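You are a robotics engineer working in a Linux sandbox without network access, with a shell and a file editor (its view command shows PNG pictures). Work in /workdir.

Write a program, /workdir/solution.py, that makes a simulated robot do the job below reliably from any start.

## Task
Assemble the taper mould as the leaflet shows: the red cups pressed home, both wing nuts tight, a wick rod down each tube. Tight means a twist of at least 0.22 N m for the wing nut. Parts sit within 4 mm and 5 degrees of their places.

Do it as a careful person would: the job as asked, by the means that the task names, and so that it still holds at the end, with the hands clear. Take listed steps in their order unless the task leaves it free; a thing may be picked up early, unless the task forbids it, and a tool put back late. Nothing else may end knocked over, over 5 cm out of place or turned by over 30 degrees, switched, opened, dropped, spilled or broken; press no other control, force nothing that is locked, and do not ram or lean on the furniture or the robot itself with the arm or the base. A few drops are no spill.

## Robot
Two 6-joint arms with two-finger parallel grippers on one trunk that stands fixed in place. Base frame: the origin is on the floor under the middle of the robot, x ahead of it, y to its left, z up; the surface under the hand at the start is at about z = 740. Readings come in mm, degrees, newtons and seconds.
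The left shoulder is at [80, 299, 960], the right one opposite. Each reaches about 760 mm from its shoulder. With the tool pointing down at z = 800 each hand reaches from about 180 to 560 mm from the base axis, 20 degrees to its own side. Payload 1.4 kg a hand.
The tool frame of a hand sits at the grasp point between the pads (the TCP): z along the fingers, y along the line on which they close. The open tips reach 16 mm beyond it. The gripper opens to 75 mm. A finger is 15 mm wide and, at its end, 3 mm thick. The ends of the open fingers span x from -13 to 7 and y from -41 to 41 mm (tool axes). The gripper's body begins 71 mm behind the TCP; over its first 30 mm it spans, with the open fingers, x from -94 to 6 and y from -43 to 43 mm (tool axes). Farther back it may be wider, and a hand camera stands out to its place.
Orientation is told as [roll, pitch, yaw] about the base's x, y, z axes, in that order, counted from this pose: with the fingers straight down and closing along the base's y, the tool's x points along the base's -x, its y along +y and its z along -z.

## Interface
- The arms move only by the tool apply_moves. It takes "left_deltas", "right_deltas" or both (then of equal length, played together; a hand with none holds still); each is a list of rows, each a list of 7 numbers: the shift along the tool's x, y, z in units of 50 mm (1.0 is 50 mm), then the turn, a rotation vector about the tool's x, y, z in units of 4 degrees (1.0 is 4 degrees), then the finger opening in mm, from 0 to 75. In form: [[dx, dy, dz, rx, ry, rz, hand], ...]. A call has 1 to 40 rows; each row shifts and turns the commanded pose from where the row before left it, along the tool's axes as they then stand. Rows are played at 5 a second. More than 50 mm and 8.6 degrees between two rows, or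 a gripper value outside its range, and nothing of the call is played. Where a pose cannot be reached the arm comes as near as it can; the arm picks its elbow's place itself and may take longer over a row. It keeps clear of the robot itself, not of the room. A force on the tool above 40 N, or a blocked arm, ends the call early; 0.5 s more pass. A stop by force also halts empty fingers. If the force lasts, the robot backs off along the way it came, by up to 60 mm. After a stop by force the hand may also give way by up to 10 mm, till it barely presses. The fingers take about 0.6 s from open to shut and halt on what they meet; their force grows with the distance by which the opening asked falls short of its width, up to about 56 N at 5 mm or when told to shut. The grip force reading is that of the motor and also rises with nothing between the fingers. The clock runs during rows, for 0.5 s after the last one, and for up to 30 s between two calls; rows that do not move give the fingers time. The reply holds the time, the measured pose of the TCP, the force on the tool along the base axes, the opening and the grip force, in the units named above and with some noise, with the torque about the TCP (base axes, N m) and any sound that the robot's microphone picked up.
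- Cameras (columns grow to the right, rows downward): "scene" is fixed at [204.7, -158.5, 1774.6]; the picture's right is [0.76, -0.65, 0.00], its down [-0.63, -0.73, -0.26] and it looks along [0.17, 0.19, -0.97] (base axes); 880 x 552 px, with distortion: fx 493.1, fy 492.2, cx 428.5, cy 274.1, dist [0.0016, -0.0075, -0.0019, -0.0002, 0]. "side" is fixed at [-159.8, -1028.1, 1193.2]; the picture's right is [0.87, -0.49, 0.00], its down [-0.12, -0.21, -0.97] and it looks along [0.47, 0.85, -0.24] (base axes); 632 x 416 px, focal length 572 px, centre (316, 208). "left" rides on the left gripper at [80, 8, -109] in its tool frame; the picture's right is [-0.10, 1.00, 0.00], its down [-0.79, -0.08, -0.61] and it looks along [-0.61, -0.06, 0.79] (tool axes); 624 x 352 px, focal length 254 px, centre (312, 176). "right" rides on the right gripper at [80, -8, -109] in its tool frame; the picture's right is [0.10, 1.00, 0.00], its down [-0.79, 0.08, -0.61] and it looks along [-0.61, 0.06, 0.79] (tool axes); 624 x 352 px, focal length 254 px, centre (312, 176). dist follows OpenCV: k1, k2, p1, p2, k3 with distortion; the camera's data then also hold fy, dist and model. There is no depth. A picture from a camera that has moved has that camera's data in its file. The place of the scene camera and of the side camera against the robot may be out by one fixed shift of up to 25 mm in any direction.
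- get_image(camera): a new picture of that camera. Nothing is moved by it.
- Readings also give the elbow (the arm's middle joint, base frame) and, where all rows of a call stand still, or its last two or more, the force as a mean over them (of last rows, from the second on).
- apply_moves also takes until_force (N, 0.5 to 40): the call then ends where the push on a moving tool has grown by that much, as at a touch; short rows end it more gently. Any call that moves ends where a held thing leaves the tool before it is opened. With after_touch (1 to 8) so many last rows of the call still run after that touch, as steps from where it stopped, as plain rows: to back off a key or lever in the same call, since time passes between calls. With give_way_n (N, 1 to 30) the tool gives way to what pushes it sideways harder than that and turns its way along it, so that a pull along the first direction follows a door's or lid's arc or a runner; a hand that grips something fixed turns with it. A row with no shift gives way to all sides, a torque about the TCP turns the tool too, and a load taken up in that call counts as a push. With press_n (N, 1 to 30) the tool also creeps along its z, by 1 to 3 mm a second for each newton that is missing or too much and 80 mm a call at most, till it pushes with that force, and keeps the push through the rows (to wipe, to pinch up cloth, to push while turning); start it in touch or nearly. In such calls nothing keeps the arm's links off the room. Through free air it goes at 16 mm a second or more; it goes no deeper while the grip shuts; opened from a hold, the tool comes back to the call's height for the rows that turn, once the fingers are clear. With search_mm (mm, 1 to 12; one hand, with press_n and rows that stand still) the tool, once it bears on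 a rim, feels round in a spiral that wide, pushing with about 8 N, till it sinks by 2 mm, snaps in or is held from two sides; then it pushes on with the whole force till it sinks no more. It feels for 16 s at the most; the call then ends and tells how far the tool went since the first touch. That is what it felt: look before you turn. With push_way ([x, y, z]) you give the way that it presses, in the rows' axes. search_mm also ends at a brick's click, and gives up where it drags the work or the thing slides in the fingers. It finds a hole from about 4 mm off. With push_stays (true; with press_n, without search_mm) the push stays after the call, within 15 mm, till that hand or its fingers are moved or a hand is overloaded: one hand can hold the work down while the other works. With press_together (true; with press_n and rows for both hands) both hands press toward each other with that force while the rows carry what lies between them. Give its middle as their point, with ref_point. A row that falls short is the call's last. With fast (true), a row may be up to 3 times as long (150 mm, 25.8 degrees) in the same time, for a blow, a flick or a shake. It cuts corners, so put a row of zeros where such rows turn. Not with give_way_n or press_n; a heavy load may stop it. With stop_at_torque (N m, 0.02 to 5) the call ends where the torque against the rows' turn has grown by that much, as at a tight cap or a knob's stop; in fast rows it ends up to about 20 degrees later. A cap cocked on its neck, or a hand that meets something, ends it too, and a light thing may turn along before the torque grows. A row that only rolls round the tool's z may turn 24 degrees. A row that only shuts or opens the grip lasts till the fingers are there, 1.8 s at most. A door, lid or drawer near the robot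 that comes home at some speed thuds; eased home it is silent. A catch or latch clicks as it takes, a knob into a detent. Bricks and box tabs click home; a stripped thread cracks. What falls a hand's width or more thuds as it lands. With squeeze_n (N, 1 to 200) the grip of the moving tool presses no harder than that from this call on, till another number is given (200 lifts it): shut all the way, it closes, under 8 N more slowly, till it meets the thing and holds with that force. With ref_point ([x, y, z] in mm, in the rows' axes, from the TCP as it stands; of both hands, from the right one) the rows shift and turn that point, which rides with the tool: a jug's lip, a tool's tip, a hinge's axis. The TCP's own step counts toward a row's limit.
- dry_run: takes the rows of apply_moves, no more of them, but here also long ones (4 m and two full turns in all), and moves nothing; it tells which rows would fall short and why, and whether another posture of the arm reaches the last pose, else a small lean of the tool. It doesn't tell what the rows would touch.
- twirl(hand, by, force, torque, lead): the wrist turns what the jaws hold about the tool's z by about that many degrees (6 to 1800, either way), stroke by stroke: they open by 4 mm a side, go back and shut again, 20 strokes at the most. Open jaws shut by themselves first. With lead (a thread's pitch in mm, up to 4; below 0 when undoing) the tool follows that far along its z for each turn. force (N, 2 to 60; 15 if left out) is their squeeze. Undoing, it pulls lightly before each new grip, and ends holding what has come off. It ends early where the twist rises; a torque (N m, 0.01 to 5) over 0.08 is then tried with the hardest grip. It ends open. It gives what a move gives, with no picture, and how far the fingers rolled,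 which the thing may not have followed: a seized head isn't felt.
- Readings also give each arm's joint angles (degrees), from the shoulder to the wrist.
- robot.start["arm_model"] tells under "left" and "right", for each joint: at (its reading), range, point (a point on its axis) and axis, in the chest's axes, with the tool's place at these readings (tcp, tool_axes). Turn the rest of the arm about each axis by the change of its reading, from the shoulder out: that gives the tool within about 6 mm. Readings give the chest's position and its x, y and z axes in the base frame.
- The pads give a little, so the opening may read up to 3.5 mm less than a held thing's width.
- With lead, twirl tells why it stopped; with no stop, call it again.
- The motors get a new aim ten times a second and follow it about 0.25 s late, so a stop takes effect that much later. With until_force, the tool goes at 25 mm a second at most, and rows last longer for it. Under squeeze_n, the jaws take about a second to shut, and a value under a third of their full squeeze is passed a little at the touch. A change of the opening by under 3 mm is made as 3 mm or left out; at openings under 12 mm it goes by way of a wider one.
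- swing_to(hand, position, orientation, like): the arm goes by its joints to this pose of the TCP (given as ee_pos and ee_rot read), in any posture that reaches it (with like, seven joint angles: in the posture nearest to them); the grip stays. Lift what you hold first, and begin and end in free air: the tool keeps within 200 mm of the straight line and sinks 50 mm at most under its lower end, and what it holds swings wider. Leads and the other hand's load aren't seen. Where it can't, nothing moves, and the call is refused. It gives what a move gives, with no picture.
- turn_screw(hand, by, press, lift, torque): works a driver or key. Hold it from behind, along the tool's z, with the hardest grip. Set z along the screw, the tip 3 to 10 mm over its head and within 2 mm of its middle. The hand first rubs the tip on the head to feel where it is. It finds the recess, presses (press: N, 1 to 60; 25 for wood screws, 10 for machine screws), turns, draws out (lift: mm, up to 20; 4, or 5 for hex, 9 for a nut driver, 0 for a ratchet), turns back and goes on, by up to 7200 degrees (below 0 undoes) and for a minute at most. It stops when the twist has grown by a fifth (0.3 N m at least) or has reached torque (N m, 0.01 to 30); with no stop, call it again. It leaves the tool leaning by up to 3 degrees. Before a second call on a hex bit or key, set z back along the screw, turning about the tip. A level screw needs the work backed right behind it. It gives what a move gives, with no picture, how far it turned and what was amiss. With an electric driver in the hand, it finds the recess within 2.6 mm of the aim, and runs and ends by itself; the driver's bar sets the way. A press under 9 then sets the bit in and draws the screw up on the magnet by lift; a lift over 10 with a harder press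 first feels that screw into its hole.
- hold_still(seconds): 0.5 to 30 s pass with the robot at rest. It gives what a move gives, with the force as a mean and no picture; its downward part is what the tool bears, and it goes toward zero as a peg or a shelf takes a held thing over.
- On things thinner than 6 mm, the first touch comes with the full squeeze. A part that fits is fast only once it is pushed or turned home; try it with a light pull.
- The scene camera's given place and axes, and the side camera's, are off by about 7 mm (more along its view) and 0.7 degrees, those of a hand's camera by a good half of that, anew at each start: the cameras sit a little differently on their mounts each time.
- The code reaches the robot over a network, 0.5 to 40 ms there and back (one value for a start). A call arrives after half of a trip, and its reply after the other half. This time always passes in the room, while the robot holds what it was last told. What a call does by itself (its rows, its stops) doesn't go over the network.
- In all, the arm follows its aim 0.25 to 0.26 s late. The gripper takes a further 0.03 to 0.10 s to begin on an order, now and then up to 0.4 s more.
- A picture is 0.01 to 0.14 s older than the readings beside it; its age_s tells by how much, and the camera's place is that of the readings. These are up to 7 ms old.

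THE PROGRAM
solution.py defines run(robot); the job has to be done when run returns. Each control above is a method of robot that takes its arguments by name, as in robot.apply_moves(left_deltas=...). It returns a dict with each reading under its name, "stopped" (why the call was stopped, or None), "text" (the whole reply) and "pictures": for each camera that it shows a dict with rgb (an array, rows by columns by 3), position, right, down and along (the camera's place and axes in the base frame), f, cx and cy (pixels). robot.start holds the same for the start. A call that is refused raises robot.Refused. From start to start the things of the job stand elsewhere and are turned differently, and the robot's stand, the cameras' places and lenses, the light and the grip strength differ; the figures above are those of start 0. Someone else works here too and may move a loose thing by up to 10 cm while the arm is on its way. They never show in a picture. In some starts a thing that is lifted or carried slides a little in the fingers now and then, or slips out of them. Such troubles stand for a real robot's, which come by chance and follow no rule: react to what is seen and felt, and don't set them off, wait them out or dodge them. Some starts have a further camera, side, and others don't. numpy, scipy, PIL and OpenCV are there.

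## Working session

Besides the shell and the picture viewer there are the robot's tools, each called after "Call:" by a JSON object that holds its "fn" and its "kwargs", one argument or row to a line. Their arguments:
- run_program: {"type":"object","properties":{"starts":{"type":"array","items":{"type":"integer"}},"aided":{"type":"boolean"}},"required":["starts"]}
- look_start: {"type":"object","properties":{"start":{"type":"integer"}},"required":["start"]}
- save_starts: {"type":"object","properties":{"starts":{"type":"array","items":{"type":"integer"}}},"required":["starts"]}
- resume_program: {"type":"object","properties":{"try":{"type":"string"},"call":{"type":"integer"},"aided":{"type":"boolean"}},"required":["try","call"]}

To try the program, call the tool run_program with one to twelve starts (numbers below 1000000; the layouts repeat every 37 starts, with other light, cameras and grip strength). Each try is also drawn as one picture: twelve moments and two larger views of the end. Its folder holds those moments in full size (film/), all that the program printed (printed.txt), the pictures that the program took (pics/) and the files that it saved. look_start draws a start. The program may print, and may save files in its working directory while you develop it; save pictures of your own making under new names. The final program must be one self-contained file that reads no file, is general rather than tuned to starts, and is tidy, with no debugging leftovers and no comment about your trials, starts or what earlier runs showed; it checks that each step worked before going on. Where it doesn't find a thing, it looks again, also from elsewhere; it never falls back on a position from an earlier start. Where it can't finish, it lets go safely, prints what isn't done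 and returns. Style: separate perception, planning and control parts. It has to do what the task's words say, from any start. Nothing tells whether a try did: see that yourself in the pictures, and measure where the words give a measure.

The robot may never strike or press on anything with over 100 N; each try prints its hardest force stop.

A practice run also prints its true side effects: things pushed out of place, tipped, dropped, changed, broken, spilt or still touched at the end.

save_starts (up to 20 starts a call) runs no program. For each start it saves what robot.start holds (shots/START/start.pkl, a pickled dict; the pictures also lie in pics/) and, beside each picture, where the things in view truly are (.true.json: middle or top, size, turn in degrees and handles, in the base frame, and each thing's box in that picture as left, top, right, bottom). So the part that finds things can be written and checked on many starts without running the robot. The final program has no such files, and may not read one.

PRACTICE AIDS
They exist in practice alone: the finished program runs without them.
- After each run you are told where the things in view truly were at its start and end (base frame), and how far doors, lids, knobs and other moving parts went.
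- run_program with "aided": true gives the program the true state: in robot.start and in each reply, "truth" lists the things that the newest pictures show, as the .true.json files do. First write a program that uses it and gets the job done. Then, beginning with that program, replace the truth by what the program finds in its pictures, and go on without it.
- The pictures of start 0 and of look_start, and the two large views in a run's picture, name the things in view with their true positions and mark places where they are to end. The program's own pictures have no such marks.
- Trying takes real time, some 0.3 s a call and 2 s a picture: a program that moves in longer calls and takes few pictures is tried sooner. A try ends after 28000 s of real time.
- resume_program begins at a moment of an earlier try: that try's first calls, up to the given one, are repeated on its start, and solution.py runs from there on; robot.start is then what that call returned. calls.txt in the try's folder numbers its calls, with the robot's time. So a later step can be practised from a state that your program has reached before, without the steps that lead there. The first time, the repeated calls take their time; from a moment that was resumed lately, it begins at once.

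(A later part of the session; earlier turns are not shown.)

```bash
cd /workdir/dev; wc -l src/*.py; cat src/n_hand.py
```

```text
   126 src/a_geometry.py
   183 src/b_shapes.py
   163 src/c_kinematics.py
   240 src/d_edges.py
   106 src/e_board.py
   364 src/f_parts.py
   179 src/g_workspace.py
   111 src/h_clearance.py
   451 src/i_plans.py
   215 src/m_arm.py
   232 src/n_hand.py
    71 src/o_nuts.py
   191 src/p_job.py
  2632 total
# ======================================================================================================
# Control: handling parts
# ======================================================================================================

SQUEEZE = {CUP: 5, TUBE: 25, PLATE: 45, NUT: 25, ROD: 20}
# A part is lowered in stages: the height over its place that is aimed at, and the one that shows that it is past a rim.
STAGES = {CUP: ((0, 5),), TUBE: ((5, 9), (-3, 3)), PLATE: ((15, 20), (-3, 3.5)), NUT: ((-2, 5),),
          ROD: ((88, 93), (-3, 3))}
STIRS = (0, 2.0, 3.0, 4.5, 6.0)
PUSHES = (22, 28, 33, 38, 43)  # N, as reckoned from the joints' stiffness
SLID = {CUP: 6.0, TUBE: 4.5, PLATE: 3.0, NUT: 1.0, ROD: 5.0}  # the least shift in the fingers that a picture can tell
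FINGERTIPS = (0, 0, 10)
PARKED = np.array([65, -10, 0, 0, 0, 0]) * DEG


class Hand:
    """An arm at work: it travels, looks, takes parts and puts them down."""

    def __init__(self, arm, workspace, planner):
        self.arm, self.workspace, self.planner = arm, workspace, planner
        self.part = self.grip = self.place = None
        self.parked, self.failures = False, 0

    def slide(self, goal, speed=10.0):
        check(self.arm.follow(self.arm.line(goal), speed))

    def rise(self, height, speed=12.0):
        self.slide(shifted(self.arm.tool, height * EZ), speed)

    def travel(self, joints, opening=None):
        arm = self.arm
        load = carry(invert(self.grip), self.part.kind.wires) if self.part else np.zeros((0, 3))
        width = max(arm.width, opening or 0)
        path = route(arm.model, arm.joints, joints, width, load, self.planner.obstacles())
        self.parked = False
        check(arm.follow(path, 26 if self.part else 34, opening))

    def hover(self, tool, height, opening=None):
        self.travel(raised(self.arm.model.solve(tool)[0], np.array(height)), opening)

    def park(self):
        if not self.parked:
            self.travel(PARKED * (SIDES[self.arm.side], 1, 1, 1, 1, 1))
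            self.parked = True

    def observe(self):
        """Takes a picture and learns from it where the arm, what it holds and the other parts are."""
        arm = self.arm
        for _ in range(2):
            view = arm.picture()
            if self.part:
                self.follow_part(view)
                view.hide([carry(arm.tool @ invert(self.grip), piece) for piece in self.part.kind.pieces], 8)
            unhidden = view.free.copy()
            view.hide(self.workspace.pieces_in_mould(), 1)
            if arm.locate(view) and self.workspace.prepare(view, arm.side):
                self.workspace.take_in(view)
                view = copy.copy(view)
                view.free = unhidden
                return view
            check(arm.rest(2))
        return None

    def follow_part(self, view):
        """Takes note if a view shows that the held part has moved in the fingers."""
        kind, frame = self.part.kind, invert(self.grip)
        if self.arm.width < 0.6 * widths(kind, self.grip) - 2:
            self.failures += 1
        fit = fit_held(view, self.arm.model.seat(), kind, frame, self.arm.width)
        view.held = fit
        if fit.share > 0.55 and norm(carry(fit.frame, kind.vertices) - carry(frame, kind.vertices)).max() > SLID[kind]:
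            self.grip = invert(fit.frame)

    def hold(self, part, grip):
        self.part = self.workspace.held = part
        self.grip, self.failures = grip, 0

    def listen(self):
        """A pop tells that a tube has drawn its cup out of the socket."""
        if self.arm.heard("pop"):
            for place, cup in self.workspace.mounted(CUP).items():
                cup.fast &= self.place not in (place, None)

    def recover(self):
        """Gets back into free air after a move that went wrong."""
        self.arm.rest(2)
        self.failures += 1
        if self.part and self.arm.width < 1.2:
            self.part.frame = self.arm.tool @ invert(self.grip)
            self.workspace.disturb(self.part)
            self.workspace.lose(self.part)
            self.hold(None, None)
        self.arm.follow(self.arm.line(shifted(self.arm.tool, 35 * EZ)), 12)
        if not self.arm.command_known:
            self.arm.anchor()
        self.listen()

    def grasp(self, plan):
        arm, part = self.arm, plan.part
        for height in (75.0, 28.0)[part.place is not None:]:
            self.hover(plan.tool, height, plan.opening)
            view = self.observe()
            if part.place is not None:
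                self.workspace.confirm(part, view)
            plan = self.planner.revised(plan)
        low = tip_clearance(plan.tool, plan.opening) < 2.5
        arm.settle(shifted(plan.tool, (9 if part.kind is NUT else 16) * EZ), FINGERTIPS, tolerance=1.0, tries=3)
        arm.sink(shifted(plan.tool, -(4 if low else 1) * EZ), FINGERTIPS, step=3.0)
        check(arm.rest(opening=0, squeeze_n=SQUEEZE[part.kind]))
        self.workspace.disturb(part)
        if not -(10 if part.kind is CUP else 5) < arm.width - widths(part.kind, plan.grip) < 4 or arm.width < 1.2:
            width = arm.width
            arm.rest(opening=plan.opening)
            self.workspace.lose(part)
            raise Interrupted(f"the fingers shut to {width} mm on the {part.kind.name}")
        self.workspace.parts.remove(part)
        self.hold(part, displaced(plan.grip, plan.tool, arm.tool))
        self.place, part.place = None, None

    def take(self, plan):
        self.grasp(plan)
        self.observe()
        self.rise(lift_height(self.part))

    def let_go(self, place=None):
        arm, part = self.arm, self.part
        part.frame, part.views, part.place = arm.tool @ invert(self.grip), [], place
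        check(arm.rest(opening=widths(part.kind, self.grip) + 2 * RELEASE_ROOM))
        self.workspace.parts.append(part)
        self.hold(None, None)
        return part

    def put_down(self, plan):
        self.hover(plan.goal @ self.grip, lift_height(Part(self.part.kind, plan.goal)))
        self.observe()
        self.arm.settle(shifted(plan.goal, 10 * EZ) @ self.grip, tolerance=1.5, tries=1)
        self.arm.sink(shifted(plan.goal, -2.5 * EZ) @ self.grip)
        self.planner.used_rests.append(plan.goal)
        part = self.let_go()
        self.workspace.disturb(part)
        part.frame = lowered(part.kind, levelled(part.kind, part.frame))
        self.rise(30)

    def foot(self):
        """The middle of the held part's lower end, in the tool's frame."""
        return carry(invert(self.grip), self.part.kind.vertices[:, 2].min() * EZ)

    def aim(self, goal):
        """Brings the held part right above its place."""
        arm, height = self.arm, ENTRY[self.part.kind]
        self.hover(goal @ self.grip, height + 6)
        self.observe()
        for _ in range(2):
            arm.settle(shifted(goal, height * EZ) @ self.grip, self.foot())
            self.observe()
            if arm.miss(shifted(goal, height * EZ) @ self.grip, self.foot()) < 1.0:
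                break

    def height_over(self, goal):
        """How much of the way down to a pose the held part still has to go, at its highest corner."""
        ends = self.part.kind.vertices * (1, 1, 0) * (self.part.kind is PLATE)
        return (carry(self.arm.tool @ invert(self.grip), ends) - carry(goal, ends))[:, 2].max()

    def stir(self, goal, radius):
        """Rubs the held part round on the rim that it bears on, so that it drops in."""
        angles = np.linspace(0, 3 * np.pi, 32)
        radii = radius * np.interp(angles, np.array([0, 0.4, 2.4, 3]) * np.pi, [0, 1, 1, 0])
        steps = np.zeros((len(angles), 6))
        steps[:, :3] = radii[:, None] * heading(angles) + (self.height_over(goal) - 0.7) * EZ
        steps[:, 5] = (self.part.kind is PLATE) * radii * np.sin(2.5 * angles) / STUDS[1]
        self.arm.creep(nudged(goal, steps) @ self.grip, self.foot(), weight=1.6)

    def lower_in(self, goal):
        """Lowers the held part into its place, and feels for the way wherever it sticks."""
        kind = self.part.kind
        for depth, limit in STAGES[kind]:
            for radius in STIRS:
                if radius:
                    self.stir(goal, radius)
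                self.arm.sink(shifted(goal, depth * EZ) @ self.grip, self.foot(), 8.0 if kind is ROD else 2.0)
                if self.height_over(goal) > limit and radius > 2 and kind in (CUP, TUBE):
                    self.arm.push(2.5 * radius, self.foot())
                if self.height_over(goal) < limit:
                    break
            else:
                raise Interrupted(f"the {kind.name} doesn't go in")
        self.observe()
        askew = angle_between(axis_of(self.arm.tool @ invert(self.grip)), EZ) > 12 * DEG
        if askew or self.height_over(goal) > STAGES[kind][-1][1] + 1.5:
            raise Interrupted(f"the {kind.name} has given way in the fingers")

    def press_home(self, cup):
        """Pushes the held cup, or the tube in it, down with growing force till the cup snaps in."""
        check(self.arm.rest(opening=0, squeeze_n=45))
        for force in PUSHES:
            if not cup.fast:
                self.arm.push(force, self.foot(), aslant=0.3)
                cup.fast = self.arm.heard("snap")

    def leave(self, goal, place):
        """Lets go of a part that is in its place, and checks that it stays there."""
        part = self.let_go(place)
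        part.frame = goal
        self.rise(30)
        self.listen()
        self.workspace.confirm(part, self.observe())

    def insert(self, plan):
        self.place = plan.place
        self.aim(plan.goal)
        self.arm.heard("snap")
        self.lower_in(plan.goal)
        self.listen()
        if self.part.kind in (CUP, TUBE):
            cup = self.workspace.mounted(CUP)[plan.place] if self.part.kind is TUBE else self.part
            cup.fast |= self.arm.heard("snap")
            if not cup.fast and slant(self.arm.tool) < 35 * DEG:
                self.press_home(cup)
        self.leave(plan.goal, plan.place)
        self.planner.used_rests = []

    def press(self, plan, cup):
        """Grips a cup that sits in its socket, or the tube in it, and presses it home.

        One that doesn't snap under the hardest push was home already.
        """
        goal, place = plan.part.frame, cup.place
        self.grasp(plan)
        self.place = place
        self.press_home(cup)
        cup.fast |= self.height_over(goal) < 2.5
        self.leave(goal, place)
```

```bash
cd /workdir/dev; cat src/p_job.py; cat src/o_nuts.py
```

```text
# ======================================================================================================
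# The job
# ======================================================================================================

# Where each hand looks first, for the left one: the TCP's place, then the tool's tilt and roll in degrees.
SURVEY = (((-60, 260, 960), 0, 0), ((-20, 300, 960), 0, -90), ((-20, 300, 950), 5, 80), ((-40, 60, 950), 10, 0),
          ((-20, 60, 940), 15, -60), ((-60, 0, 930), 25, 50), ((-40, 150, 920), 0, 10))
SEARCH_POINTS = np.stack(grid([-160, 0, 170], [-370, -185, 0, 185, 370], [MAT_TOP]), 1)
CLOSE_LOOKS = [175, 220, 290]


class Job:
    def __init__(self, robot, board):
        self.robot, self.board, self.random = robot, board, np.random.default_rng(0)
        self.workspace = Workspace(self.board, self.random)
        arms = {side: Arm(robot, side, self.board, self.random) for side in SIDES}
        self.planner = Planner(self.workspace, {side: arm.model for side, arm in arms.items()})
        self.hands = {side: Hand(arm, self.workspace, self.planner) for side, arm in arms.items()}
        self.unsurveyed = list(SIDES)

    def hand(self, side):
        """The hand of a side, with the other one out of its way."""
        for other in self.hands.values():
            if other.arm.side != side:
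                other.park()
        return self.hands[side]

    def overview(self):
        for hand in self.hands.values():
            hand.park()
        view = View(self.robot.get_image(camera="scene")["pictures"]["scene"], invert(self.board))
        for hand in self.hands.values():
            arm = hand.arm
            view.hide(link_pieces(arm.model.shoulder(), chain(arm.joints)[0]), 4)
            view.hide([carry(arm.tool, piece) for piece in hand_pieces(arm.width) + camera_pieces(arm.model.seat())], 4)
        view.camera = fit_camera([view], board_edges, view.camera, spread(20, 1.5), (10, 6, 3, 3)).frame
        if self.workspace.prepare(view, "scene"):
            self.workspace.take_in(view)

    def survey(self, side):
        hand, mirror = self.hand(side), SIDES[side]
        model = hand.arm.model
        for place, tilt, roll in SURVEY:
            place = np.array(place) * (1, mirror, 1)
            x, y, _ = place - pos(model.shoulder())
            rotation = about(EZ, np.arctan2(y, x)) @ about(EY, -tilt * DEG) @ about(EZ, mirror * roll * DEG)
            hand.travel(raised(model.solve(pose(rotation @ FINGERS_DOWN, place))[0], np.array(0.0)), WIDE_OPEN)
            hand.observe()

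    def inspect(self, point, poorness, distances, but=None):
        side, joints = self.planner.viewpoint(point, poorness, self.workspace.screens(but), distances)
        if side is not None:
            hand = self.hand(side)
            hand.travel(joints, WIDE_OPEN)
            hand.observe()

    def search(self, kind):
        """Looks for the missing parts of a kind: from high above, where one was last, then all over the table."""
        last = self.workspace.lost.pop(kind, MAT_TOP * EZ) * (1, 1, 0) + MAT_TOP * EZ
        self.overview()
        for point in [last, *SEARCH_POINTS[np.argsort(norm(SEARCH_POINTS - last))]]:
            if not self.workspace.missing(kind):
                return
            way = unit(EZ + 0.3 * heading(self.random.uniform(0, 2 * np.pi)))
            self.inspect(point, lambda ways: 12 * (1 - ways @ way), [270, 330])
        self.workspace.lost.pop(kind, None)

    def fetch(self, kind):
        """Takes the part of a kind that is easiest to go on with."""
        for other in KINDS:
            due = other in self.workspace.lost or (other is kind and not self.workspace.loose(kind))
            if due and self.workspace.missing(other):
                self.search(other)
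        parts, free = self.workspace.loose(kind), self.workspace.free_places(kind)
        if not free or any(part.slack for part in self.workspace.parts):
            return
        if kind is ROD:
            parts += [rod for place, rod in self.workspace.mounted(ROD).items() if place < free[-1]]
        if not parts:
            raise Interrupted(f"a {kind.name} is nowhere to be seen")
        for part in parts:
            self.workspace.sharpen(part)
        taking = self.planner.plan_taking(parts)
        if not np.isfinite(taking.cost):
            part = parts[self.random.integers(len(parts))]
            way = unit(EZ + 0.7 * heading(self.random.uniform(0, 2 * np.pi)))
            self.inspect(part.middle, lambda ways: 6 * (1 - ways @ way), CLOSE_LOOKS, part)
            raise Interrupted(f"no way to take a {kind.name}")
        part = taking.part
        if kind is CUP and part.assurance < 0.5 and part.tilt > 20 * DEG:
            self.inspect(part.middle, lambda ways: 12 * (1 - abs(ways @ axis_of(part.frame))), CLOSE_LOOKS, part)
        else:
            self.hand(taking.side).take(taking)

    def put(self, hand):
        """Puts a held part into its place, or down for a new grip if it has to be or if this grip fails."""
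        handicap = 4 * REGRIP_COST * max(hand.failures - (1 if hand.part.kind in (CUP, TUBE, NUT) else 3), 0)
        putting = self.planner.plan_putting(hand.arm.side, hand.part, hand.grip, handicap)
        if not np.isfinite(putting.cost):
            hand.put_down(self.planner.plan_riddance(hand.arm.side, hand.part, hand.grip, hand.arm.tool))
        elif putting.place is None:
            hand.put_down(putting)
        else:
            hand.insert(putting)

    def press(self, cup):
        taking = self.planner.plan_pressing(self.workspace.mounted(TUBE).get(cup.place, cup))
        if not np.isfinite(taking.cost):
            raise Interrupted("no way to press the cup")
        self.hand(taking.side).press(taking, cup)

    def tighten(self, nut):
        turning = self.planner.plan_turning(nut)
        if not np.isfinite(turning.cost):
            raise Interrupted("no way to turn the nut")
        NutTurner(self.hand(turning.side), nut, turning).run()

    def step(self, kind):
        """Does the next thing for a kind of part."""
        holders = [hand for hand in self.hands.values() if hand.part]
        slack = [part for part in self.workspace.parts if part.slack]
        if self.unsurveyed:
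            self.survey(self.unsurveyed[0])
            del self.unsurveyed[0]
        elif holders:
            self.put(holders[0])
        elif slack:
            (self.press if slack[0].kind is CUP else self.tighten)(slack[0])
        else:
            self.fetch(kind)

    def left(self, kind):
        """How many parts of a kind are still to do."""
        return kind.count - sum(not part.slack for part in self.workspace.mounted(kind).values())

    def recover(self):
        for hand in self.hands.values():
            if not hand.parked:
                hand.recover()

    def mount(self, kind):
        """Mounts all parts of a kind, and gets clear after each mishap. Tells whether that was done."""
        steps, mishaps = 0, 0
        while self.left(kind) and steps < 20 + 10 * kind.count and mishaps < 8 + 2 * kind.count:
            steps += 1
            try:
                self.step(kind)
            except (Interrupted, self.robot.Refused) as mishap:
                print(f"Trying again: {mishap}.")
                mishaps += 1
                self.recover()
        return not self.left(kind)

    def begin(self):
        for hand in self.hands.values():
            hand.arm.anchor()
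        self.overview()

    def end(self):
        """Leaves the hands empty and clear of the work."""
        for hand in sorted(self.hands.values(), key=lambda hand: hand.part is None):
            for _ in range(3):
                try:
                    if hand.part:
                        hand.put_down(self.planner.plan_riddance(hand.arm.side, hand.part, hand.grip, hand.arm.tool))
                    hand.park()
                except (Interrupted, self.robot.Refused):
                    hand.recover()


def look_for_board(robot):
    for camera in ("scene", "scene", "left", "right"):
        board = find_board(robot.get_image(camera=camera)["pictures"][camera])
        if board is not None:
            return board
    return None


def run(robot):
    board = look_for_board(robot)
    if board is None:
        print("Nothing is done: the board with the mould is nowhere to be seen.")
        return
    job = Job(robot, board)
    try:
        job.begin()
        all(job.mount(kind) for kind in ORDER)
    finally:
        job.end()
    undone = [f"{job.left(kind)} x {kind.name}" for kind in ORDER if job.left(kind)]
    print("Not done: " + ", ".join(undone) if undone else "The mould is assembled.")
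# ======================================================================================================
# Control: tightening a wing nut
# ======================================================================================================

SEATING_TORQUE, FINAL_TORQUE = 0.15, 0.48  # N m; the final one is as read, with the wrist's own friction
MOST_STROKES = 22


class NutTurner:
    """Runs a nut down its stud in half turns, and tightens it."""

    def __init__(self, hand, nut, plan):
        self.hand, self.arm, self.nut, self.plan = hand, hand.arm, nut, plan

    @property
    def roll(self):
        return self.plan.roll(self.arm.tool)

    def joints(self, rolls, lift):
        return self.arm.model.solve(self.plan.tools(pos(self.nut.frame) + lift * EZ, rolls))[0]

    def sweep(self, roll, lift, **options):
        rolls = np.linspace(self.roll, roll, int(abs(roll - self.roll) / (5 * DEG)) + 2)[1:]
        return self.arm.follow(self.joints(rolls, lift), 34, **options)

    def note_turn(self, angle):
        x, y, height = pos(self.nut.frame)
        height = max(height + THREAD_PITCH * angle / (2 * np.pi), THREAD_END)
        self.nut.frame = pose(about(EZ, angle) @ rot(self.nut.frame), (x, y, height))

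    def wrench(self):
        """Turns on in small steps with the hardest grip. Tells whether the nut became tight."""
        check(self.arm.rest(opening=0, squeeze_n=200))
        for roll in np.arange(self.roll, -SWEEP - 12 * DEG, -4 * DEG)[1:]:
            check(self.arm.play([self.joints(roll, -1.0) + self.arm.bias] * 3))
            if self.arm.moment[2] > FINAL_TORQUE:
                return True
        return False

    def stroke(self, squeeze):
        """Grips the nut, turns it as far as the wrist goes and lets go. Tells whether it is tight."""
        arm = self.arm
        check(arm.rest(opening=0, squeeze_n=squeeze))
        if arm.width < 10:
            arm.rest(opening=WING_ROOM)
            raise Interrupted("the fingers missed the nut on its stud")
        start, by_wings = self.roll, arm.width > 30
        tight = bool(self.sweep(-SWEEP + 5 * DEG, -1.5, stop_at_torque=SEATING_TORQUE)) and not by_wings and self.wrench()
        self.note_turn(self.roll - start + (arm.width > 30) * np.pi / 2)
        check(arm.rest(opening=WING_ROOM))
        return tight

    def run(self):
        arm, nut, plan = self.arm, self.nut, self.plan
        self.hand.hover(plan.tools(pos(nut.frame), plan.first_roll(nut)), 25.0, WING_ROOM)
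        self.hand.workspace.confirm(nut, self.hand.observe())
        if abs(plan.first_roll(nut) - self.roll) > 10 * DEG:
            check(self.sweep(plan.first_roll(nut), 25.0))
        tool = plan.tools(pos(nut.frame), plan.first_roll(nut))
        arm.settle(shifted(tool, 16 * EZ), FINGERTIPS, tolerance=1.0, tries=2)
        arm.sink(shifted(tool, -1 * EZ), FINGERTIPS, step=3.0)
        for count in range(MOST_STROKES):
            if self.stroke(12 if count < 2 else 25):
                break
            check(self.sweep(plan.first_roll(nut), 0.5))
        else:
            raise Interrupted("the nut doesn't get tight")
        self.hand.rise(30)
        nut.frame[2, 3] = THREAD_END
        self.hand.workspace.confirm(nut, self.hand.observe())
        nut.fast = nut.frame[2, 3] < THREAD_END + 3
```

```bash
cd /workdir/dev; cat src/i_plans.py
```

```text
# ======================================================================================================
# Planning: grips and moves
# ======================================================================================================

ENTRY = {CUP: 15.0, TUBE: 18.0, PLATE: 31.0, NUT: 16.0, ROD: 103.0}  # from where a part is lowered into its place
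FINGER_ROOM, RELEASE_ROOM = 8.0, 5.0  # between each open finger and the part
ROOMS = ((FINGER_ROOM, 0.0), (FINGER_ROOM / 2, LAST_RESORT))  # for taking a part, with their costs
REGRIP_COST = 8.0
# For turning, a nut is held by its hub, with the tool tipped so that the wrist stays over the stud.
HUB_GRIP = pose(about(EY, -15 * DEG) @ FINGERS_DOWN, 1.5 * EZ) @ pose(position=(-1, 0, -13.5))
SWEEP, WING_ROOM = 95 * DEG, 52.0


@dataclass
class Grips:
    """Ways to hold a part: the tool's poses in the part's frame, and how poor each is."""

    tools: np.ndarray
    costs: np.ndarray

    def __getitem__(self, chosen):
        return Grips(self.tools[chosen], self.costs[chosen])


def make_grips(*families):
    """Each family: the turn about the part's z and x, the points taken and the pads' points, with costs."""
    tools, costs = [], []
    for spin, skew, points, pads in families:
        tilts = np.arange(-180, 180, 7.5) * DEG
        turned = about(EZ, spin * DEG) @ about(EX, skew * DEG) @ about(EY, tilts) @ FINGERS_DOWN
        for *point, point_cost in points:
            for x, z, pad_cost in pads:
                tools.append(pose(turned, point) @ pose(position=(-x, 0, -z)))
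                costs += [point_cost + pad_cost + abs(skew) / 10] * len(turned)
    return Grips(np.concatenate(tools), np.array(costs))


TIP_PADS = [(-1, 10, 0), (-0.5, 12, 0.6), (-7, 7.5, 0.3), (-6, 10, 1.0), (2.5, 12.5, 1.2)]
EDGE_PADS = [(4.3, 14.2, 2.5), (1, 13.8, 2), (-3.8, 12.4, 2)]  # for a flag that lies flat
PLATE_POINTS = [(x, 0, 0, (x / 90) ** 2) for x in range(-120, 121, 30)]
GRIPS = {
    CUP: make_grips((0, 0, [(0, 0, 5, 0), (0, 0, 9, 0.3)], [(-1, 10, 0.2), (-3, 6, 0), (-1, 12.5, 1.5)])),
    TUBE: make_grips((0, 0, [(0, 0, 25, 0), (0, 0, 8, 0.5)], [(-1, 9, 0.6), (-3, 3, 0), (-1, 12, 1.8)])),
    PLATE: make_grips(*[(0, skew, PLATE_POINTS, [(-1, 9, 0.6), (-4, 1, 0)]) for skew in (0, 14, -14, 22, -22)]),
    NUT: make_grips((0, 0, [(0, 0, 0.5, 0)], TIP_PADS[:2]), (90, 0, [(0, 0, 8.1, 1)], [(-2, 7, 0)])),
    ROD: make_grips((0, 0, [(0, 0, 3, 0)], [(-1, 9, 0)]), (90, 0, [(0, 0, 0, 1)], TIP_PADS[:3] + EDGE_PADS)),
}


def tool_attitudes(yaw, skew, tilt):
    """The tool's orientations for angles in degrees: its heading, then how it leans along its y and its x."""
    return about(EZ, yaw * DEG) @ about(EX, skew * DEG) @ about(EY, tilt * DEG) @ FINGERS_DOWN


def pinches(part, any_way):
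    """Grips across a squat part as it lies: along its x, or from any side."""
    yaw, skew, tilt = (grid(range(0, 360, 15), (0, -12, 12, -24, 24), range(-48, 49, 12)) if any_way
                       else grid((0, 180), [0], range(-48, 49, 4)))
    rotations = tool_attitudes(yaw + yaw_of(part.frame) / DEG + 90, skew, tilt)
    points, closing = carry(part.frame, part.kind.wires), rotations[..., 1]
    spans = closing @ points.T
    ends = np.stack([np.exp((sign * spans - (sign * spans).max(1, keepdims=True)) / 0.7) for sign in (1, -1)], 1)
    contacts = ends @ points / ends.sum(-1, keepdims=True)
    opposed = angle_between(contacts[:, 0] - contacts[:, 1], closing) < 28 * DEG
    contacts = np.where(opposed[:, None, None], contacts, part.middle)
    lowest = np.take_along_axis(contacts, contacts[..., 2:].argmin(1)[:, None], 1)[:, 0]
    lowest += closing * ((spans.max(1) + spans.min(1)) / 2 - (lowest * closing).sum(1))[:, None]
    sideways = np.arange(-10, 11, 2.0)[:, None, None] * unit(np.cross(closing, EZ))
    tools = shifted(pose(rotations, lowest) @ pose(position=(2, 0, -7)), sideways)
    clearances = tip_clearance(tools, np.ptp(spans, axis=1) + 2 * FINGER_ROOM)
    tools = shifted(tools, np.maximum(1 - clearances, 0)[..., None] * EZ)
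    edges = faces(FINGER_PAD[:, ::2])
    margins = -(carry(invert(tools), contacts)[..., ::2] @ edges[:, :2].T + edges[:, 2]).max(-1).max(-1)
    best = (np.minimum(margins, 4) - 0.01 * norm(sideways)).argmax(0), np.arange(len(yaw))
    costs = 3.0 * ~opposed + abs(np.sin(yaw * DEG)) + np.maximum(2.5 - margins[best], 0) ** 2 / 2
    return Grips(invert(part.frame) @ tools[best], costs)[margins[best] > -0.5]


def tip_clearance(tools, openings):
    """How high the fingertips stay over the ground as they open this wide."""
    sides = (np.asarray(openings)[..., None] / 2 + 3) * np.array([-1, -0.5, 0.5, 1])
    points = (carry(tools, FINGER_PAD)[..., None, :, :] + sides[..., None, None] * tools[..., None, None, :3, 1])
    return (points[..., 2] - ground(points)).min((-1, -2))


def widths(kind, tools):
    """How wide a part is between the fingers, for poses of the tool in its frame."""
    return np.ptp(tools[..., :3, 1] @ kind.vertices.T, axis=-1)


def displaced(grip, meant, actual):
    """The grip that results from another tool pose than was meant; the fingers centre the part and square it."""
    return grip @ nudged(np.eye(4), difference(invert(meant) @ actual, np.eye(4)) * (1, 0, 1, 0, 1, 0))


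@dataclass
class Taking:
    """A plan to take a part, with the cost of all that follows from it."""

    cost: float = np.inf
    side: str = None
    part: Part = None
    tool: np.ndarray = None
    grip: np.ndarray = None  # the tool's pose in the part's frame once the fingers have shut
    room: float = FINGER_ROOM

    @property
    def opening(self):
        return widths(self.part.kind, invert(self.part.frame) @ self.tool) + 2 * self.room


@dataclass
class Putting:
    """A plan to put a held part into a place or, without one, down for a new grip."""

    cost: float = np.inf
    goal: np.ndarray = None
    place: int = None


@dataclass
class Turning:
    """A plan to turn a nut. The hand rolls round an axis that leans toward its shoulder as far as it has to."""

    cost: float = np.inf
    side: str = None
    azimuth: float = 0.0
    lean: float = 0.0

    @property
    def attitude(self):
        return about(EZ, self.azimuth) @ about(EY, -self.lean)

    def tools(self, centre, rolls):
        return pose(self.attitude @ about(EZ, rolls), centre) @ HUB_GRIP

    def roll(self, tool):
        return yaw_of(self.attitude.T @ rot(tool @ invert(HUB_GRIP)))

    def first_roll(self, nut):
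        """The roll farthest back at which the wings lie between the fingers."""
        return SWEEP - (SWEEP + self.azimuth - yaw_of(nut.frame)) % np.pi


def spins(kind, free=False):
    """The turns about a part's z that make no difference."""
    return pose(about(EZ, np.arange(0, 360, 15 if kind.round or free else 180) * DEG))


def lift_height(part):
    """How far a part has to be lifted straight up before it can be carried off."""
    if stands(part, ROD):
        return ENTRY[ROD] if abs(part.frame[1, 3]) < BASE[:, 1].max() else RACK[:, 2].max() - MAT_TOP + 7
    return 30.0


def cheapest(plans):
    return min(plans, key=lambda plan: plan.cost)


class Planner:
    """Chooses the arm, the grip and the way of each move."""

    def __init__(self, workspace, models):
        self.workspace, self.models = workspace, models
        self.used_rests = []  # those of the part that is being worked on; none is used twice

    def obstacles(self, but=None):
        """All but one part. Once the guide plate is on, it and the tubes are as firm as a floor."""
        parts = [part for part in self.workspace.parts if part is not but]
        firm = [part for part in parts if part.place is not None and part.kind in (PLATE, TUBE)
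                and self.workspace.mounted(PLATE)]
        room = [self.workspace.platform + np.sign(PLATFORM - PLATFORM.mean(0)) * 12] + (self.workspace.leaflet or [])
        return Obstacles([piece for part in parts if part not in firm for piece in part.pieces] + FIXTURES + room,
                         FLOORS + [part.pieces[0] for part in firm])

    def rate(self, side, tools, openings, rise, obstacles, costs, keep=3, target=None):
        """For a table of tool poses, the cheapest of each column that can be reached from straight above.

        The hand has to be clear of the obstacles whether open or shut, and of the target while it is open.
        Gives the costs and the rows.
        """
        model, shape = self.models[side], tools.shape[:2]
        costs = np.where(slant(tools) < 62 * DEG, costs + np.zeros(shape), np.inf)
        live = np.isfinite(costs)
        joints = np.zeros((3, *shape, 6))
        joints[:, live] = model.solve(shifted(tools[live], np.array([0, 0.4, 1])[:, None, None] * rise * EZ))[0]
        costs[live] += strain(model, joints[0, live]) + strain(model, joints[2, live]) / 2 + joints[0, live, 5] ** 2 / 5
        openings = openings + np.zeros(shape)
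        checked = ~np.isfinite(costs) | (openings > WIDE_OPEN)
        costs[checked] = np.inf
        for _ in range(4):
            rank = np.argsort(np.argsort(np.where(checked, np.inf, costs), 0), 0)
            due = ~checked & (rank < keep) & (costs < np.where(checked, costs, np.inf).min(0) - 0.2)
            if due.any():
                wide = arm_balls(model, joints[:, due], openings[due])
                shut = arm_balls(model, joints[:2, due], np.maximum(openings[due] - 2.3 * FINGER_ROOM, 0))
                gaps = obstacles.gaps(np.r_[wide, shut], at_work=True).min(0)
                costs[due] += crowding(gaps if target is None else np.minimum(gaps, target.gaps(wide).min(0)))
                checked |= due
        costs[~checked] = np.inf
        return costs.min(0), costs.argmin(0)

    def takings(self, side, part, grips, obstacles):
        """The cost of taking a part with each grip, and the tool's poses for it.

        Either end of a lying tube may become its top. The fingers may come askew to the flag of a standing rod;
        they turn it as they shut.
        """
        kind, frame = part.kind, part.frame
        if kind.round and part.tilt > 3 * DEG:
            frame = pose(about(EZ, np.arctan2(frame[1, 2], frame[0, 2])) @ about(EY, part.tilt), pos(frame))
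        turns = spins(kind, free=stands(part, ROD)) if grips is GRIPS[kind] else (invert(frame) @ part.frame)[None]
        if kind is TUBE and not stands(part, TUBE):
            turns = np.r_[turns, turns @ pose(about(EX, np.pi))]
        tools = (frame @ turns)[:, None] @ grips.tools
        skew = np.arcsin(abs(tools[..., 2, 1]).clip(0, 1))
        costs = np.where(skew < 40 * DEG, (skew / (25 * DEG)) ** 2 + (slant(tools) / (45 * DEG)) ** 2, np.inf)
        if stands(part, ROD):
            askew = abs(turns[:, 1, :1]) * np.where(abs(grips.tools[:, 1, 1]) > 0.5, 1, 10)
            costs += np.where(askew < 0.8, 2 * askew ** 2, np.inf)
        sizes, best = widths(kind, turns[:, None] @ grips.tools), (np.full(len(grips.costs), np.inf), 0)
        for room, penalty in ROOMS:
            if best[0].min() > LAST_RESORT:
                rated = self.rate(side, tools, sizes + 2 * room, lift_height(part), obstacles,
                                  costs + grips.costs + penalty, target=Obstacles(part.pieces, []))
                best = np.minimum(best[0], rated[0]), np.where(rated[0] < best[0], rated[1], best[1])
        return best[0], tools[best[1], np.arange(len(grips.costs))]

    def fittings(self, side, kind, place, grips, obstacles):
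        """The cost of putting a part into its place with each grip, and the part's poses for it."""
        goals = PLACES[kind][place] @ spins(kind, free=kind is NUT)
        tools = goals[:, None] @ grips.tools
        costs = (slant(tools) / (25 * DEG if kind in (CUP, NUT) else 35 * DEG)) ** 2
        costs += (norm(pos(grips.tools)[:, :2]) / 28) ** 2 * (kind is PLATE)
        costs[slant(tools) > (33 if kind is NUT else 53) * DEG] = np.inf
        openings = widths(kind, grips.tools) + 2 * RELEASE_ROOM
        costs, rows = self.rate(side, tools, openings, max(ENTRY[kind], 25), obstacles, costs)
        return costs, goals[rows]

    def spots(self, part):
        """Free places on the mat to put a part down at: some that both arms reach, and some handy for each."""
        x, y = grid(np.arange(-120, 141, 15.0), np.arange(-270, 281, 15.0))
        places = np.c_[x, y]
        boxes = bounds(self.workspace.pieces(part) + FIXTURES + [BASE] + RESTS)[..., :2]
        room = norm(np.maximum(boxes[:, 0] - places[:, None], places[:, None] - boxes[:, 1]).clip(0)).min(1)
        room = room - min(part.kind.radius, 25)
        costs = np.where(room > 8, 4 * np.maximum(1 - room / 45, 0) ** 2, np.inf)
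        reaches = np.array([norm(places - pos(model.shoulder())[:2]) for model in self.models.values()])
        chosen = []
        for awkwardness in [reaches.max(0), abs(reaches[0] - 400), abs(reaches[1] - 400)] * 3:
            best = np.argmin(costs + awkwardness / 50)
            if np.isfinite(costs[best]):
                chosen.append(np.r_[places[best], MAT_TOP])
                costs[norm(places - places[best]) < 40] = np.inf
        return chosen

    def has_room(self, part, frames):
        balls = np.pad(carry(frames, part.kind.wires), ((0, 0), (0, 0), (0, 1)))
        return Obstacles(self.workspace.pieces(part) + FIXTURES, []).gaps(balls) > 8

    def rests(self, part):
        """Groups of poses in which a part could wait for a new grip, the most useful first."""
        def free(frames):
            used = np.array(self.used_rests + [part.frame])[:, None]
            again = (norm(pos(frames) - pos(used)) < 20) & (angle_between(axis_of(frames), axis_of(used)) < 25 * DEG)
            return frames[self.has_room(part, frames) & ~again.any(0)]

        kind = part.kind
        if kind is ROD:
            yield [PLACES[ROD][place] for place in self.workspace.free_places(ROD)[:-1]]
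        if kind is PLATE:
            yield free(shifted(resting_plate(), np.array([(-23, y, 0) for y in (42, -42, 0)])))
        spots = self.spots(part)
        for rotation in [swing(up, EZ) for up in kind.rests[:2]] * bool(spots):
            yaws = np.arange(12) * 150 if rotation[2, 2] < 0.99 else [0] if kind.round else (0, 90, 45, 135)
            frames = np.array([pose(about(EZ, yaw * DEG) @ rotation, spot) for spot in spots for yaw in yaws])
            frames = lowered(kind, shifted(frames, -rot(frames) @ kind.middle))
            yield free(frames[(ground(carry(frames, kind.wires)) == MAT_TOP).all(1)])

    def settings(self, side, kind, rest, grips, obstacles):
        """The cost of putting a part down with each grip so that it comes to a rest, and its poses for it.

        A squat part may be let go tipped; it rights itself.
        """
        turns = spins(kind) if axis_of(rest)[2] > 0.9 or kind.round else np.eye(4)[None]
        frames, tips = (rest @ turns)[:, None], np.array([0, 10, 19, 26, 32, 37])[:, None, None] * DEG
        if kind is not NUT and (kind is not CUP or axis_of(rest)[2] < 0.9):
            tips = tips[:1]
        tools = frames @ grips.tools
        rotations = turn(unit(np.cross(axis_of(tools), -EZ)) * np.minimum(tips, slant(tools))[..., None]) @ rot(frames)
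        positions = carry(rest, kind.middle) - rotations @ kind.middle
        positions[..., 2] = carry(rest, kind.vertices)[:, 2].min() - (rotations[..., 2, :] @ kind.vertices.T).min(-1)
        goals = pose(rotations, positions).reshape(-1, len(grips.costs), 4, 4)
        tools = goals @ grips.tools
        costs = np.repeat((tips[:, 0] / (17 * DEG)) ** 2, len(turns), 0) + (slant(tools) / (45 * DEG)) ** 2
        openings = widths(kind, grips.tools) + 2 * RELEASE_ROOM
        falls = np.maximum(1 - tip_clearance(tools, openings), 0)
        goals, tools = (shifted(frames, falls[..., None] * EZ) for frames in (goals, tools))
        costs = np.where((abs(tools[..., 2, 1]) < 0.6) & (falls < 8), costs + (falls / 2.5) ** 2, np.inf)
        costs, rows = self.rate(side, tools, openings, lift_height(Part(kind, rest)), obstacles, costs, keep=5)
        return costs, goals[rows, np.arange(len(rows))]

    def finishes(self, side, kind, grips, obstacles):
        """For each grip, the best way straight into a free place.

        Rods fill the tube farthest from the rack first. A tube that has drawn a cup out goes back to that socket.
        """
        free = self.workspace.free_places(kind)
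        urgent = [place for place, cup in self.workspace.mounted(CUP).items() if cup.slack and place in free]
        options = [(*self.fittings(side, kind, place, grips, obstacles), place)
                   for place in (free[-1:] if kind is ROD else urgent or free)]
        return [cheapest(Putting(costs[i], goals[i], place) for costs, goals, place in options)
                for i in range(len(grips.costs))]

    def prospect(self, part, obstacles, finish_costs):
        """The cost of going on with a part that waits somewhere, by the better arm."""
        pinched = part.kind is NUT and part.tilt > 30 * DEG
        grips = pinches(part, False) if pinched else GRIPS[part.kind]
        awry = slant(grips.tools) / DEG
        righting = np.where(awry < (86 if pinched else 76), 4 + (np.maximum(awry - 55, 0) / 12) ** 2, 2 * REGRIP_COST)
        return min((self.takings(side, part, grips, obstacles)[0]
                    + np.minimum(np.inf if pinched else finish_costs[side], REGRIP_COST + righting)).min()
                   for side in self.models)

    def detours(self, side, part, grips, obstacles, finish_costs):
        """For each grip, the best way to put a part down so that either arm can go on from there."""
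        kind, best = part.kind, [Putting()] * len(grips.costs)
        for rests in self.rests(part):
            found = 0
            for rest in rests:
                costs, goals = self.settings(side, kind, rest, grips, obstacles)
                if np.isfinite(costs).any():
                    waiting = Part(kind, rest)
                    prospect = min(self.prospect(waiting, obstacles, finish_costs), 2 * LAST_RESORT)
                    place = next((i for i, frame in enumerate(PLACES[kind]) if frame is rest), None)
                    best = [cheapest([old, Putting(REGRIP_COST + cost + prospect, goal, place)])
                            for old, cost, goal in zip(best, costs, goals)]
                    found += prospect < REGRIP_COST + (4 if axis_of(rest)[2] > 0.9 else 8)
                    if found > 2:
                        return best
            if found:
                break
        return best

    def finish_costs(self, kind, obstacles):
        return {side: np.array([putting.cost for putting in self.finishes(side, kind, GRIPS[kind], obstacles)])
                for side in self.models}

    def plan_taking(self, parts, sides=SIDES):
        """The best way to take one of these parts of a kind: for its place if that can be, else for a detour."""
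        kind, obstacles = parts[0].kind, {part: self.obstacles(but=part) for part in parts}
        finish_costs, best = self.finish_costs(kind, obstacles[parts[0]]), Taking()
        for any_way in (False, True)[:2 if kind in (CUP, NUT) else 1]:
            options = []
            for part in parts:
                grips = pinches(part, any_way) if any_way or (kind is NUT and part.tilt > 30 * DEG) else GRIPS[kind]
                options += [(side, part, grips, *self.takings(side, part, grips, obstacles[part]))
                            for side in sides if len(grips.costs)]
            for side, part, grips, costs, tools in options:
                if grips is GRIPS[kind]:
                    totals = costs + finish_costs[side]
                    i = totals.argmin()
                    best = cheapest([best, Taking(totals[i], side, part, tools[i], grips.tools[i])])
            for side, part, grips, costs, tools in sorted(options, key=lambda option: option[3].min()):
                if best.cost > REGRIP_COST + costs.min() + 4:
                    chosen = np.argsort(costs)[:min(70, np.isfinite(costs).sum())]
                    detours = self.detours(side, part, grips[chosen], obstacles[part], finish_costs)
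                    best = cheapest([best] + [Taking(costs[i] + detour.cost, side, part, tools[i], grips.tools[i])
                                              for i, detour in zip(chosen, detours)])
            if best.cost < LAST_RESORT:
                break
        return best

    def revised(self, plan):
        """A plan to take a part, made to fit what the latest picture shows of it."""
        part, before = plan.part, plan.part.frame
        if part not in self.workspace.parts:
            raise Interrupted("the part isn't where it was")
        self.workspace.sharpen(part)
        change, ideal = difference(part.frame, before), part.frame @ invert(before) @ plan.tool
        tools = np.stack([ideal, pose(rot(plan.tool), pos(ideal))])[int(stands(part, ROD)):]
        rooms, penalties = np.array(ROOMS).T[..., None]
        costs, rows = self.rate(plan.side, np.stack([tools, tools]), plan.opening + 2 * (rooms - plan.room),
                                lift_height(part), self.obstacles(but=part), penalties)
        slight = norm(change[:3]) < 2.5 and norm(change[3:]) < 8 * DEG
        worse = costs.min() > LAST_RESORT * (1 + plan.cost // LAST_RESORT)
        if norm(change[:3]) > 15 or norm(change[3:]) > 15 * DEG or (worse and not slight):
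            raise Interrupted("the part lies otherwise than it seemed")
        chosen = 0 if costs[0] < costs[-1] + 0.5 else -1
        plan.tool, plan.room = tools[chosen], rooms[rows[chosen], 0]
        plan.grip = displaced(plan.grip, ideal, plan.tool)
        return plan

    def plan_turning(self, nut):
        obstacles, centre, plans = self.obstacles(but=nut), pos(PLACES[NUT][nut.place]) - 3 * EZ, []
        for side, model in self.models.items():
            x, y, _ = centre - pos(model.shoulder())
            for lean in np.arange(0, 17, 2) * DEG:
                plan = Turning(0.0, side, np.arctan2(y, x), lean)
                tools = plan.tools(centre, np.linspace(-SWEEP, SWEEP, 13))
                plan.cost = self.rate(side, tools[None], WING_ROOM, 15, obstacles, (lean / (8 * DEG)) ** 2)[0].max()
                plans.append(plan)
        return cheapest(plans)

    def viewpoint(self, point, poorness, screens, distances):
        """The side and the joints for a close look at a point; poorness rates the directions to the camera."""
        *angles, distance = grid(range(0, 360, 15), (-25, 0, 25), range(-45, 46, 15), distances)
        rotations, obstacles, best = tool_attitudes(*angles), self.obstacles(), (2 * LAST_RESORT, None, None)
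        for side in SIDES:
            seat = self.models[side].seat()
            tools = pose(rotations, point) @ pose(position=-carry(seat, distance[:, None] * (0, -0.1, 1)))
            eyes = pos(tools @ seat)
            costs = poorness(unit(eyes - point)) + 20 * screened(point, eyes, screens) + distance / 50
            costs += np.where(pos(tools)[:, 2] > point[2] + 30, (slant(tools) / (45 * DEG)) ** 2, np.inf)
            cost, row = self.rate(side, tools[:, None], WIDE_OPEN, 10, obstacles, costs[:, None], keep=20)
            best = min(best, (cost[0], side, self.models[side].solve(tools[row[0]])[0]), key=lambda entry: entry[0])
        return best[1:]

    def plan_pressing(self, part):
        """The most upright way to grip a part that sits in its place."""
        plans, grips = [], GRIPS[part.kind]
        for side in self.models:
            costs, tools = self.takings(side, part, grips, self.obstacles(but=part))
            costs += (slant(tools) / (15 * DEG)) ** 2
            plans.append(Taking(costs.min(), side, part, tools[costs.argmin()], grips.tools[costs.argmin()]))
        return cheapest(plans)

    def plan_putting(self, side, part, grip, handicap=0.0):
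        """The best way on with a part that is held with this pose of the tool in its frame.

        The handicap counts against putting it straight into its place.
        """
        grips, obstacles = Grips(grip[None], np.zeros(1)), self.obstacles(but=part)
        plans = self.finishes(side, part.kind, grips, obstacles)
        plans[0].cost += handicap
        if plans[0].cost > REGRIP_COST + 4:
            plans += self.detours(side, part, grips, obstacles, self.finish_costs(part.kind, obstacles))
        return cheapest(plans)

    def plan_riddance(self, side, part, grip):
        """The last resort for a held part: to be let go over a free spot, so that it falls and topples least."""
        kind, spots = part.kind, np.array(self.spots(part))
        rotations = tool_attitudes(*grid(range(0, 360, 15), (-25, 0, 25), range(-45, 46, 15)))[:, None] @ rot(grip).T
        goals = lowered(kind, pose(rotations, spots - rotations @ kind.middle).reshape(-1, 4, 4))
        opening = widths(kind, grip) + 2 * RELEASE_ROOM
        goals = shifted(goals, np.maximum(3 - tip_clearance(goals @ grip, opening), 0)[:, None] * EZ)
        costs = ((carry(goals, kind.middle)[:, 2] - MAT_TOP) / 4 + unrest(kind, goals) / (30 * DEG)
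                 + (slant(goals @ grip) / (45 * DEG)) ** 2 + LAST_RESORT * ~self.has_room(part, goals))
        cost, row = self.rate(side, (goals @ grip)[:, None], opening, 30, self.obstacles(but=part), costs[:, None], 60)
        return Putting(cost[0], goals[row[0] if np.isfinite(cost[0]) else costs.argmin()])
```

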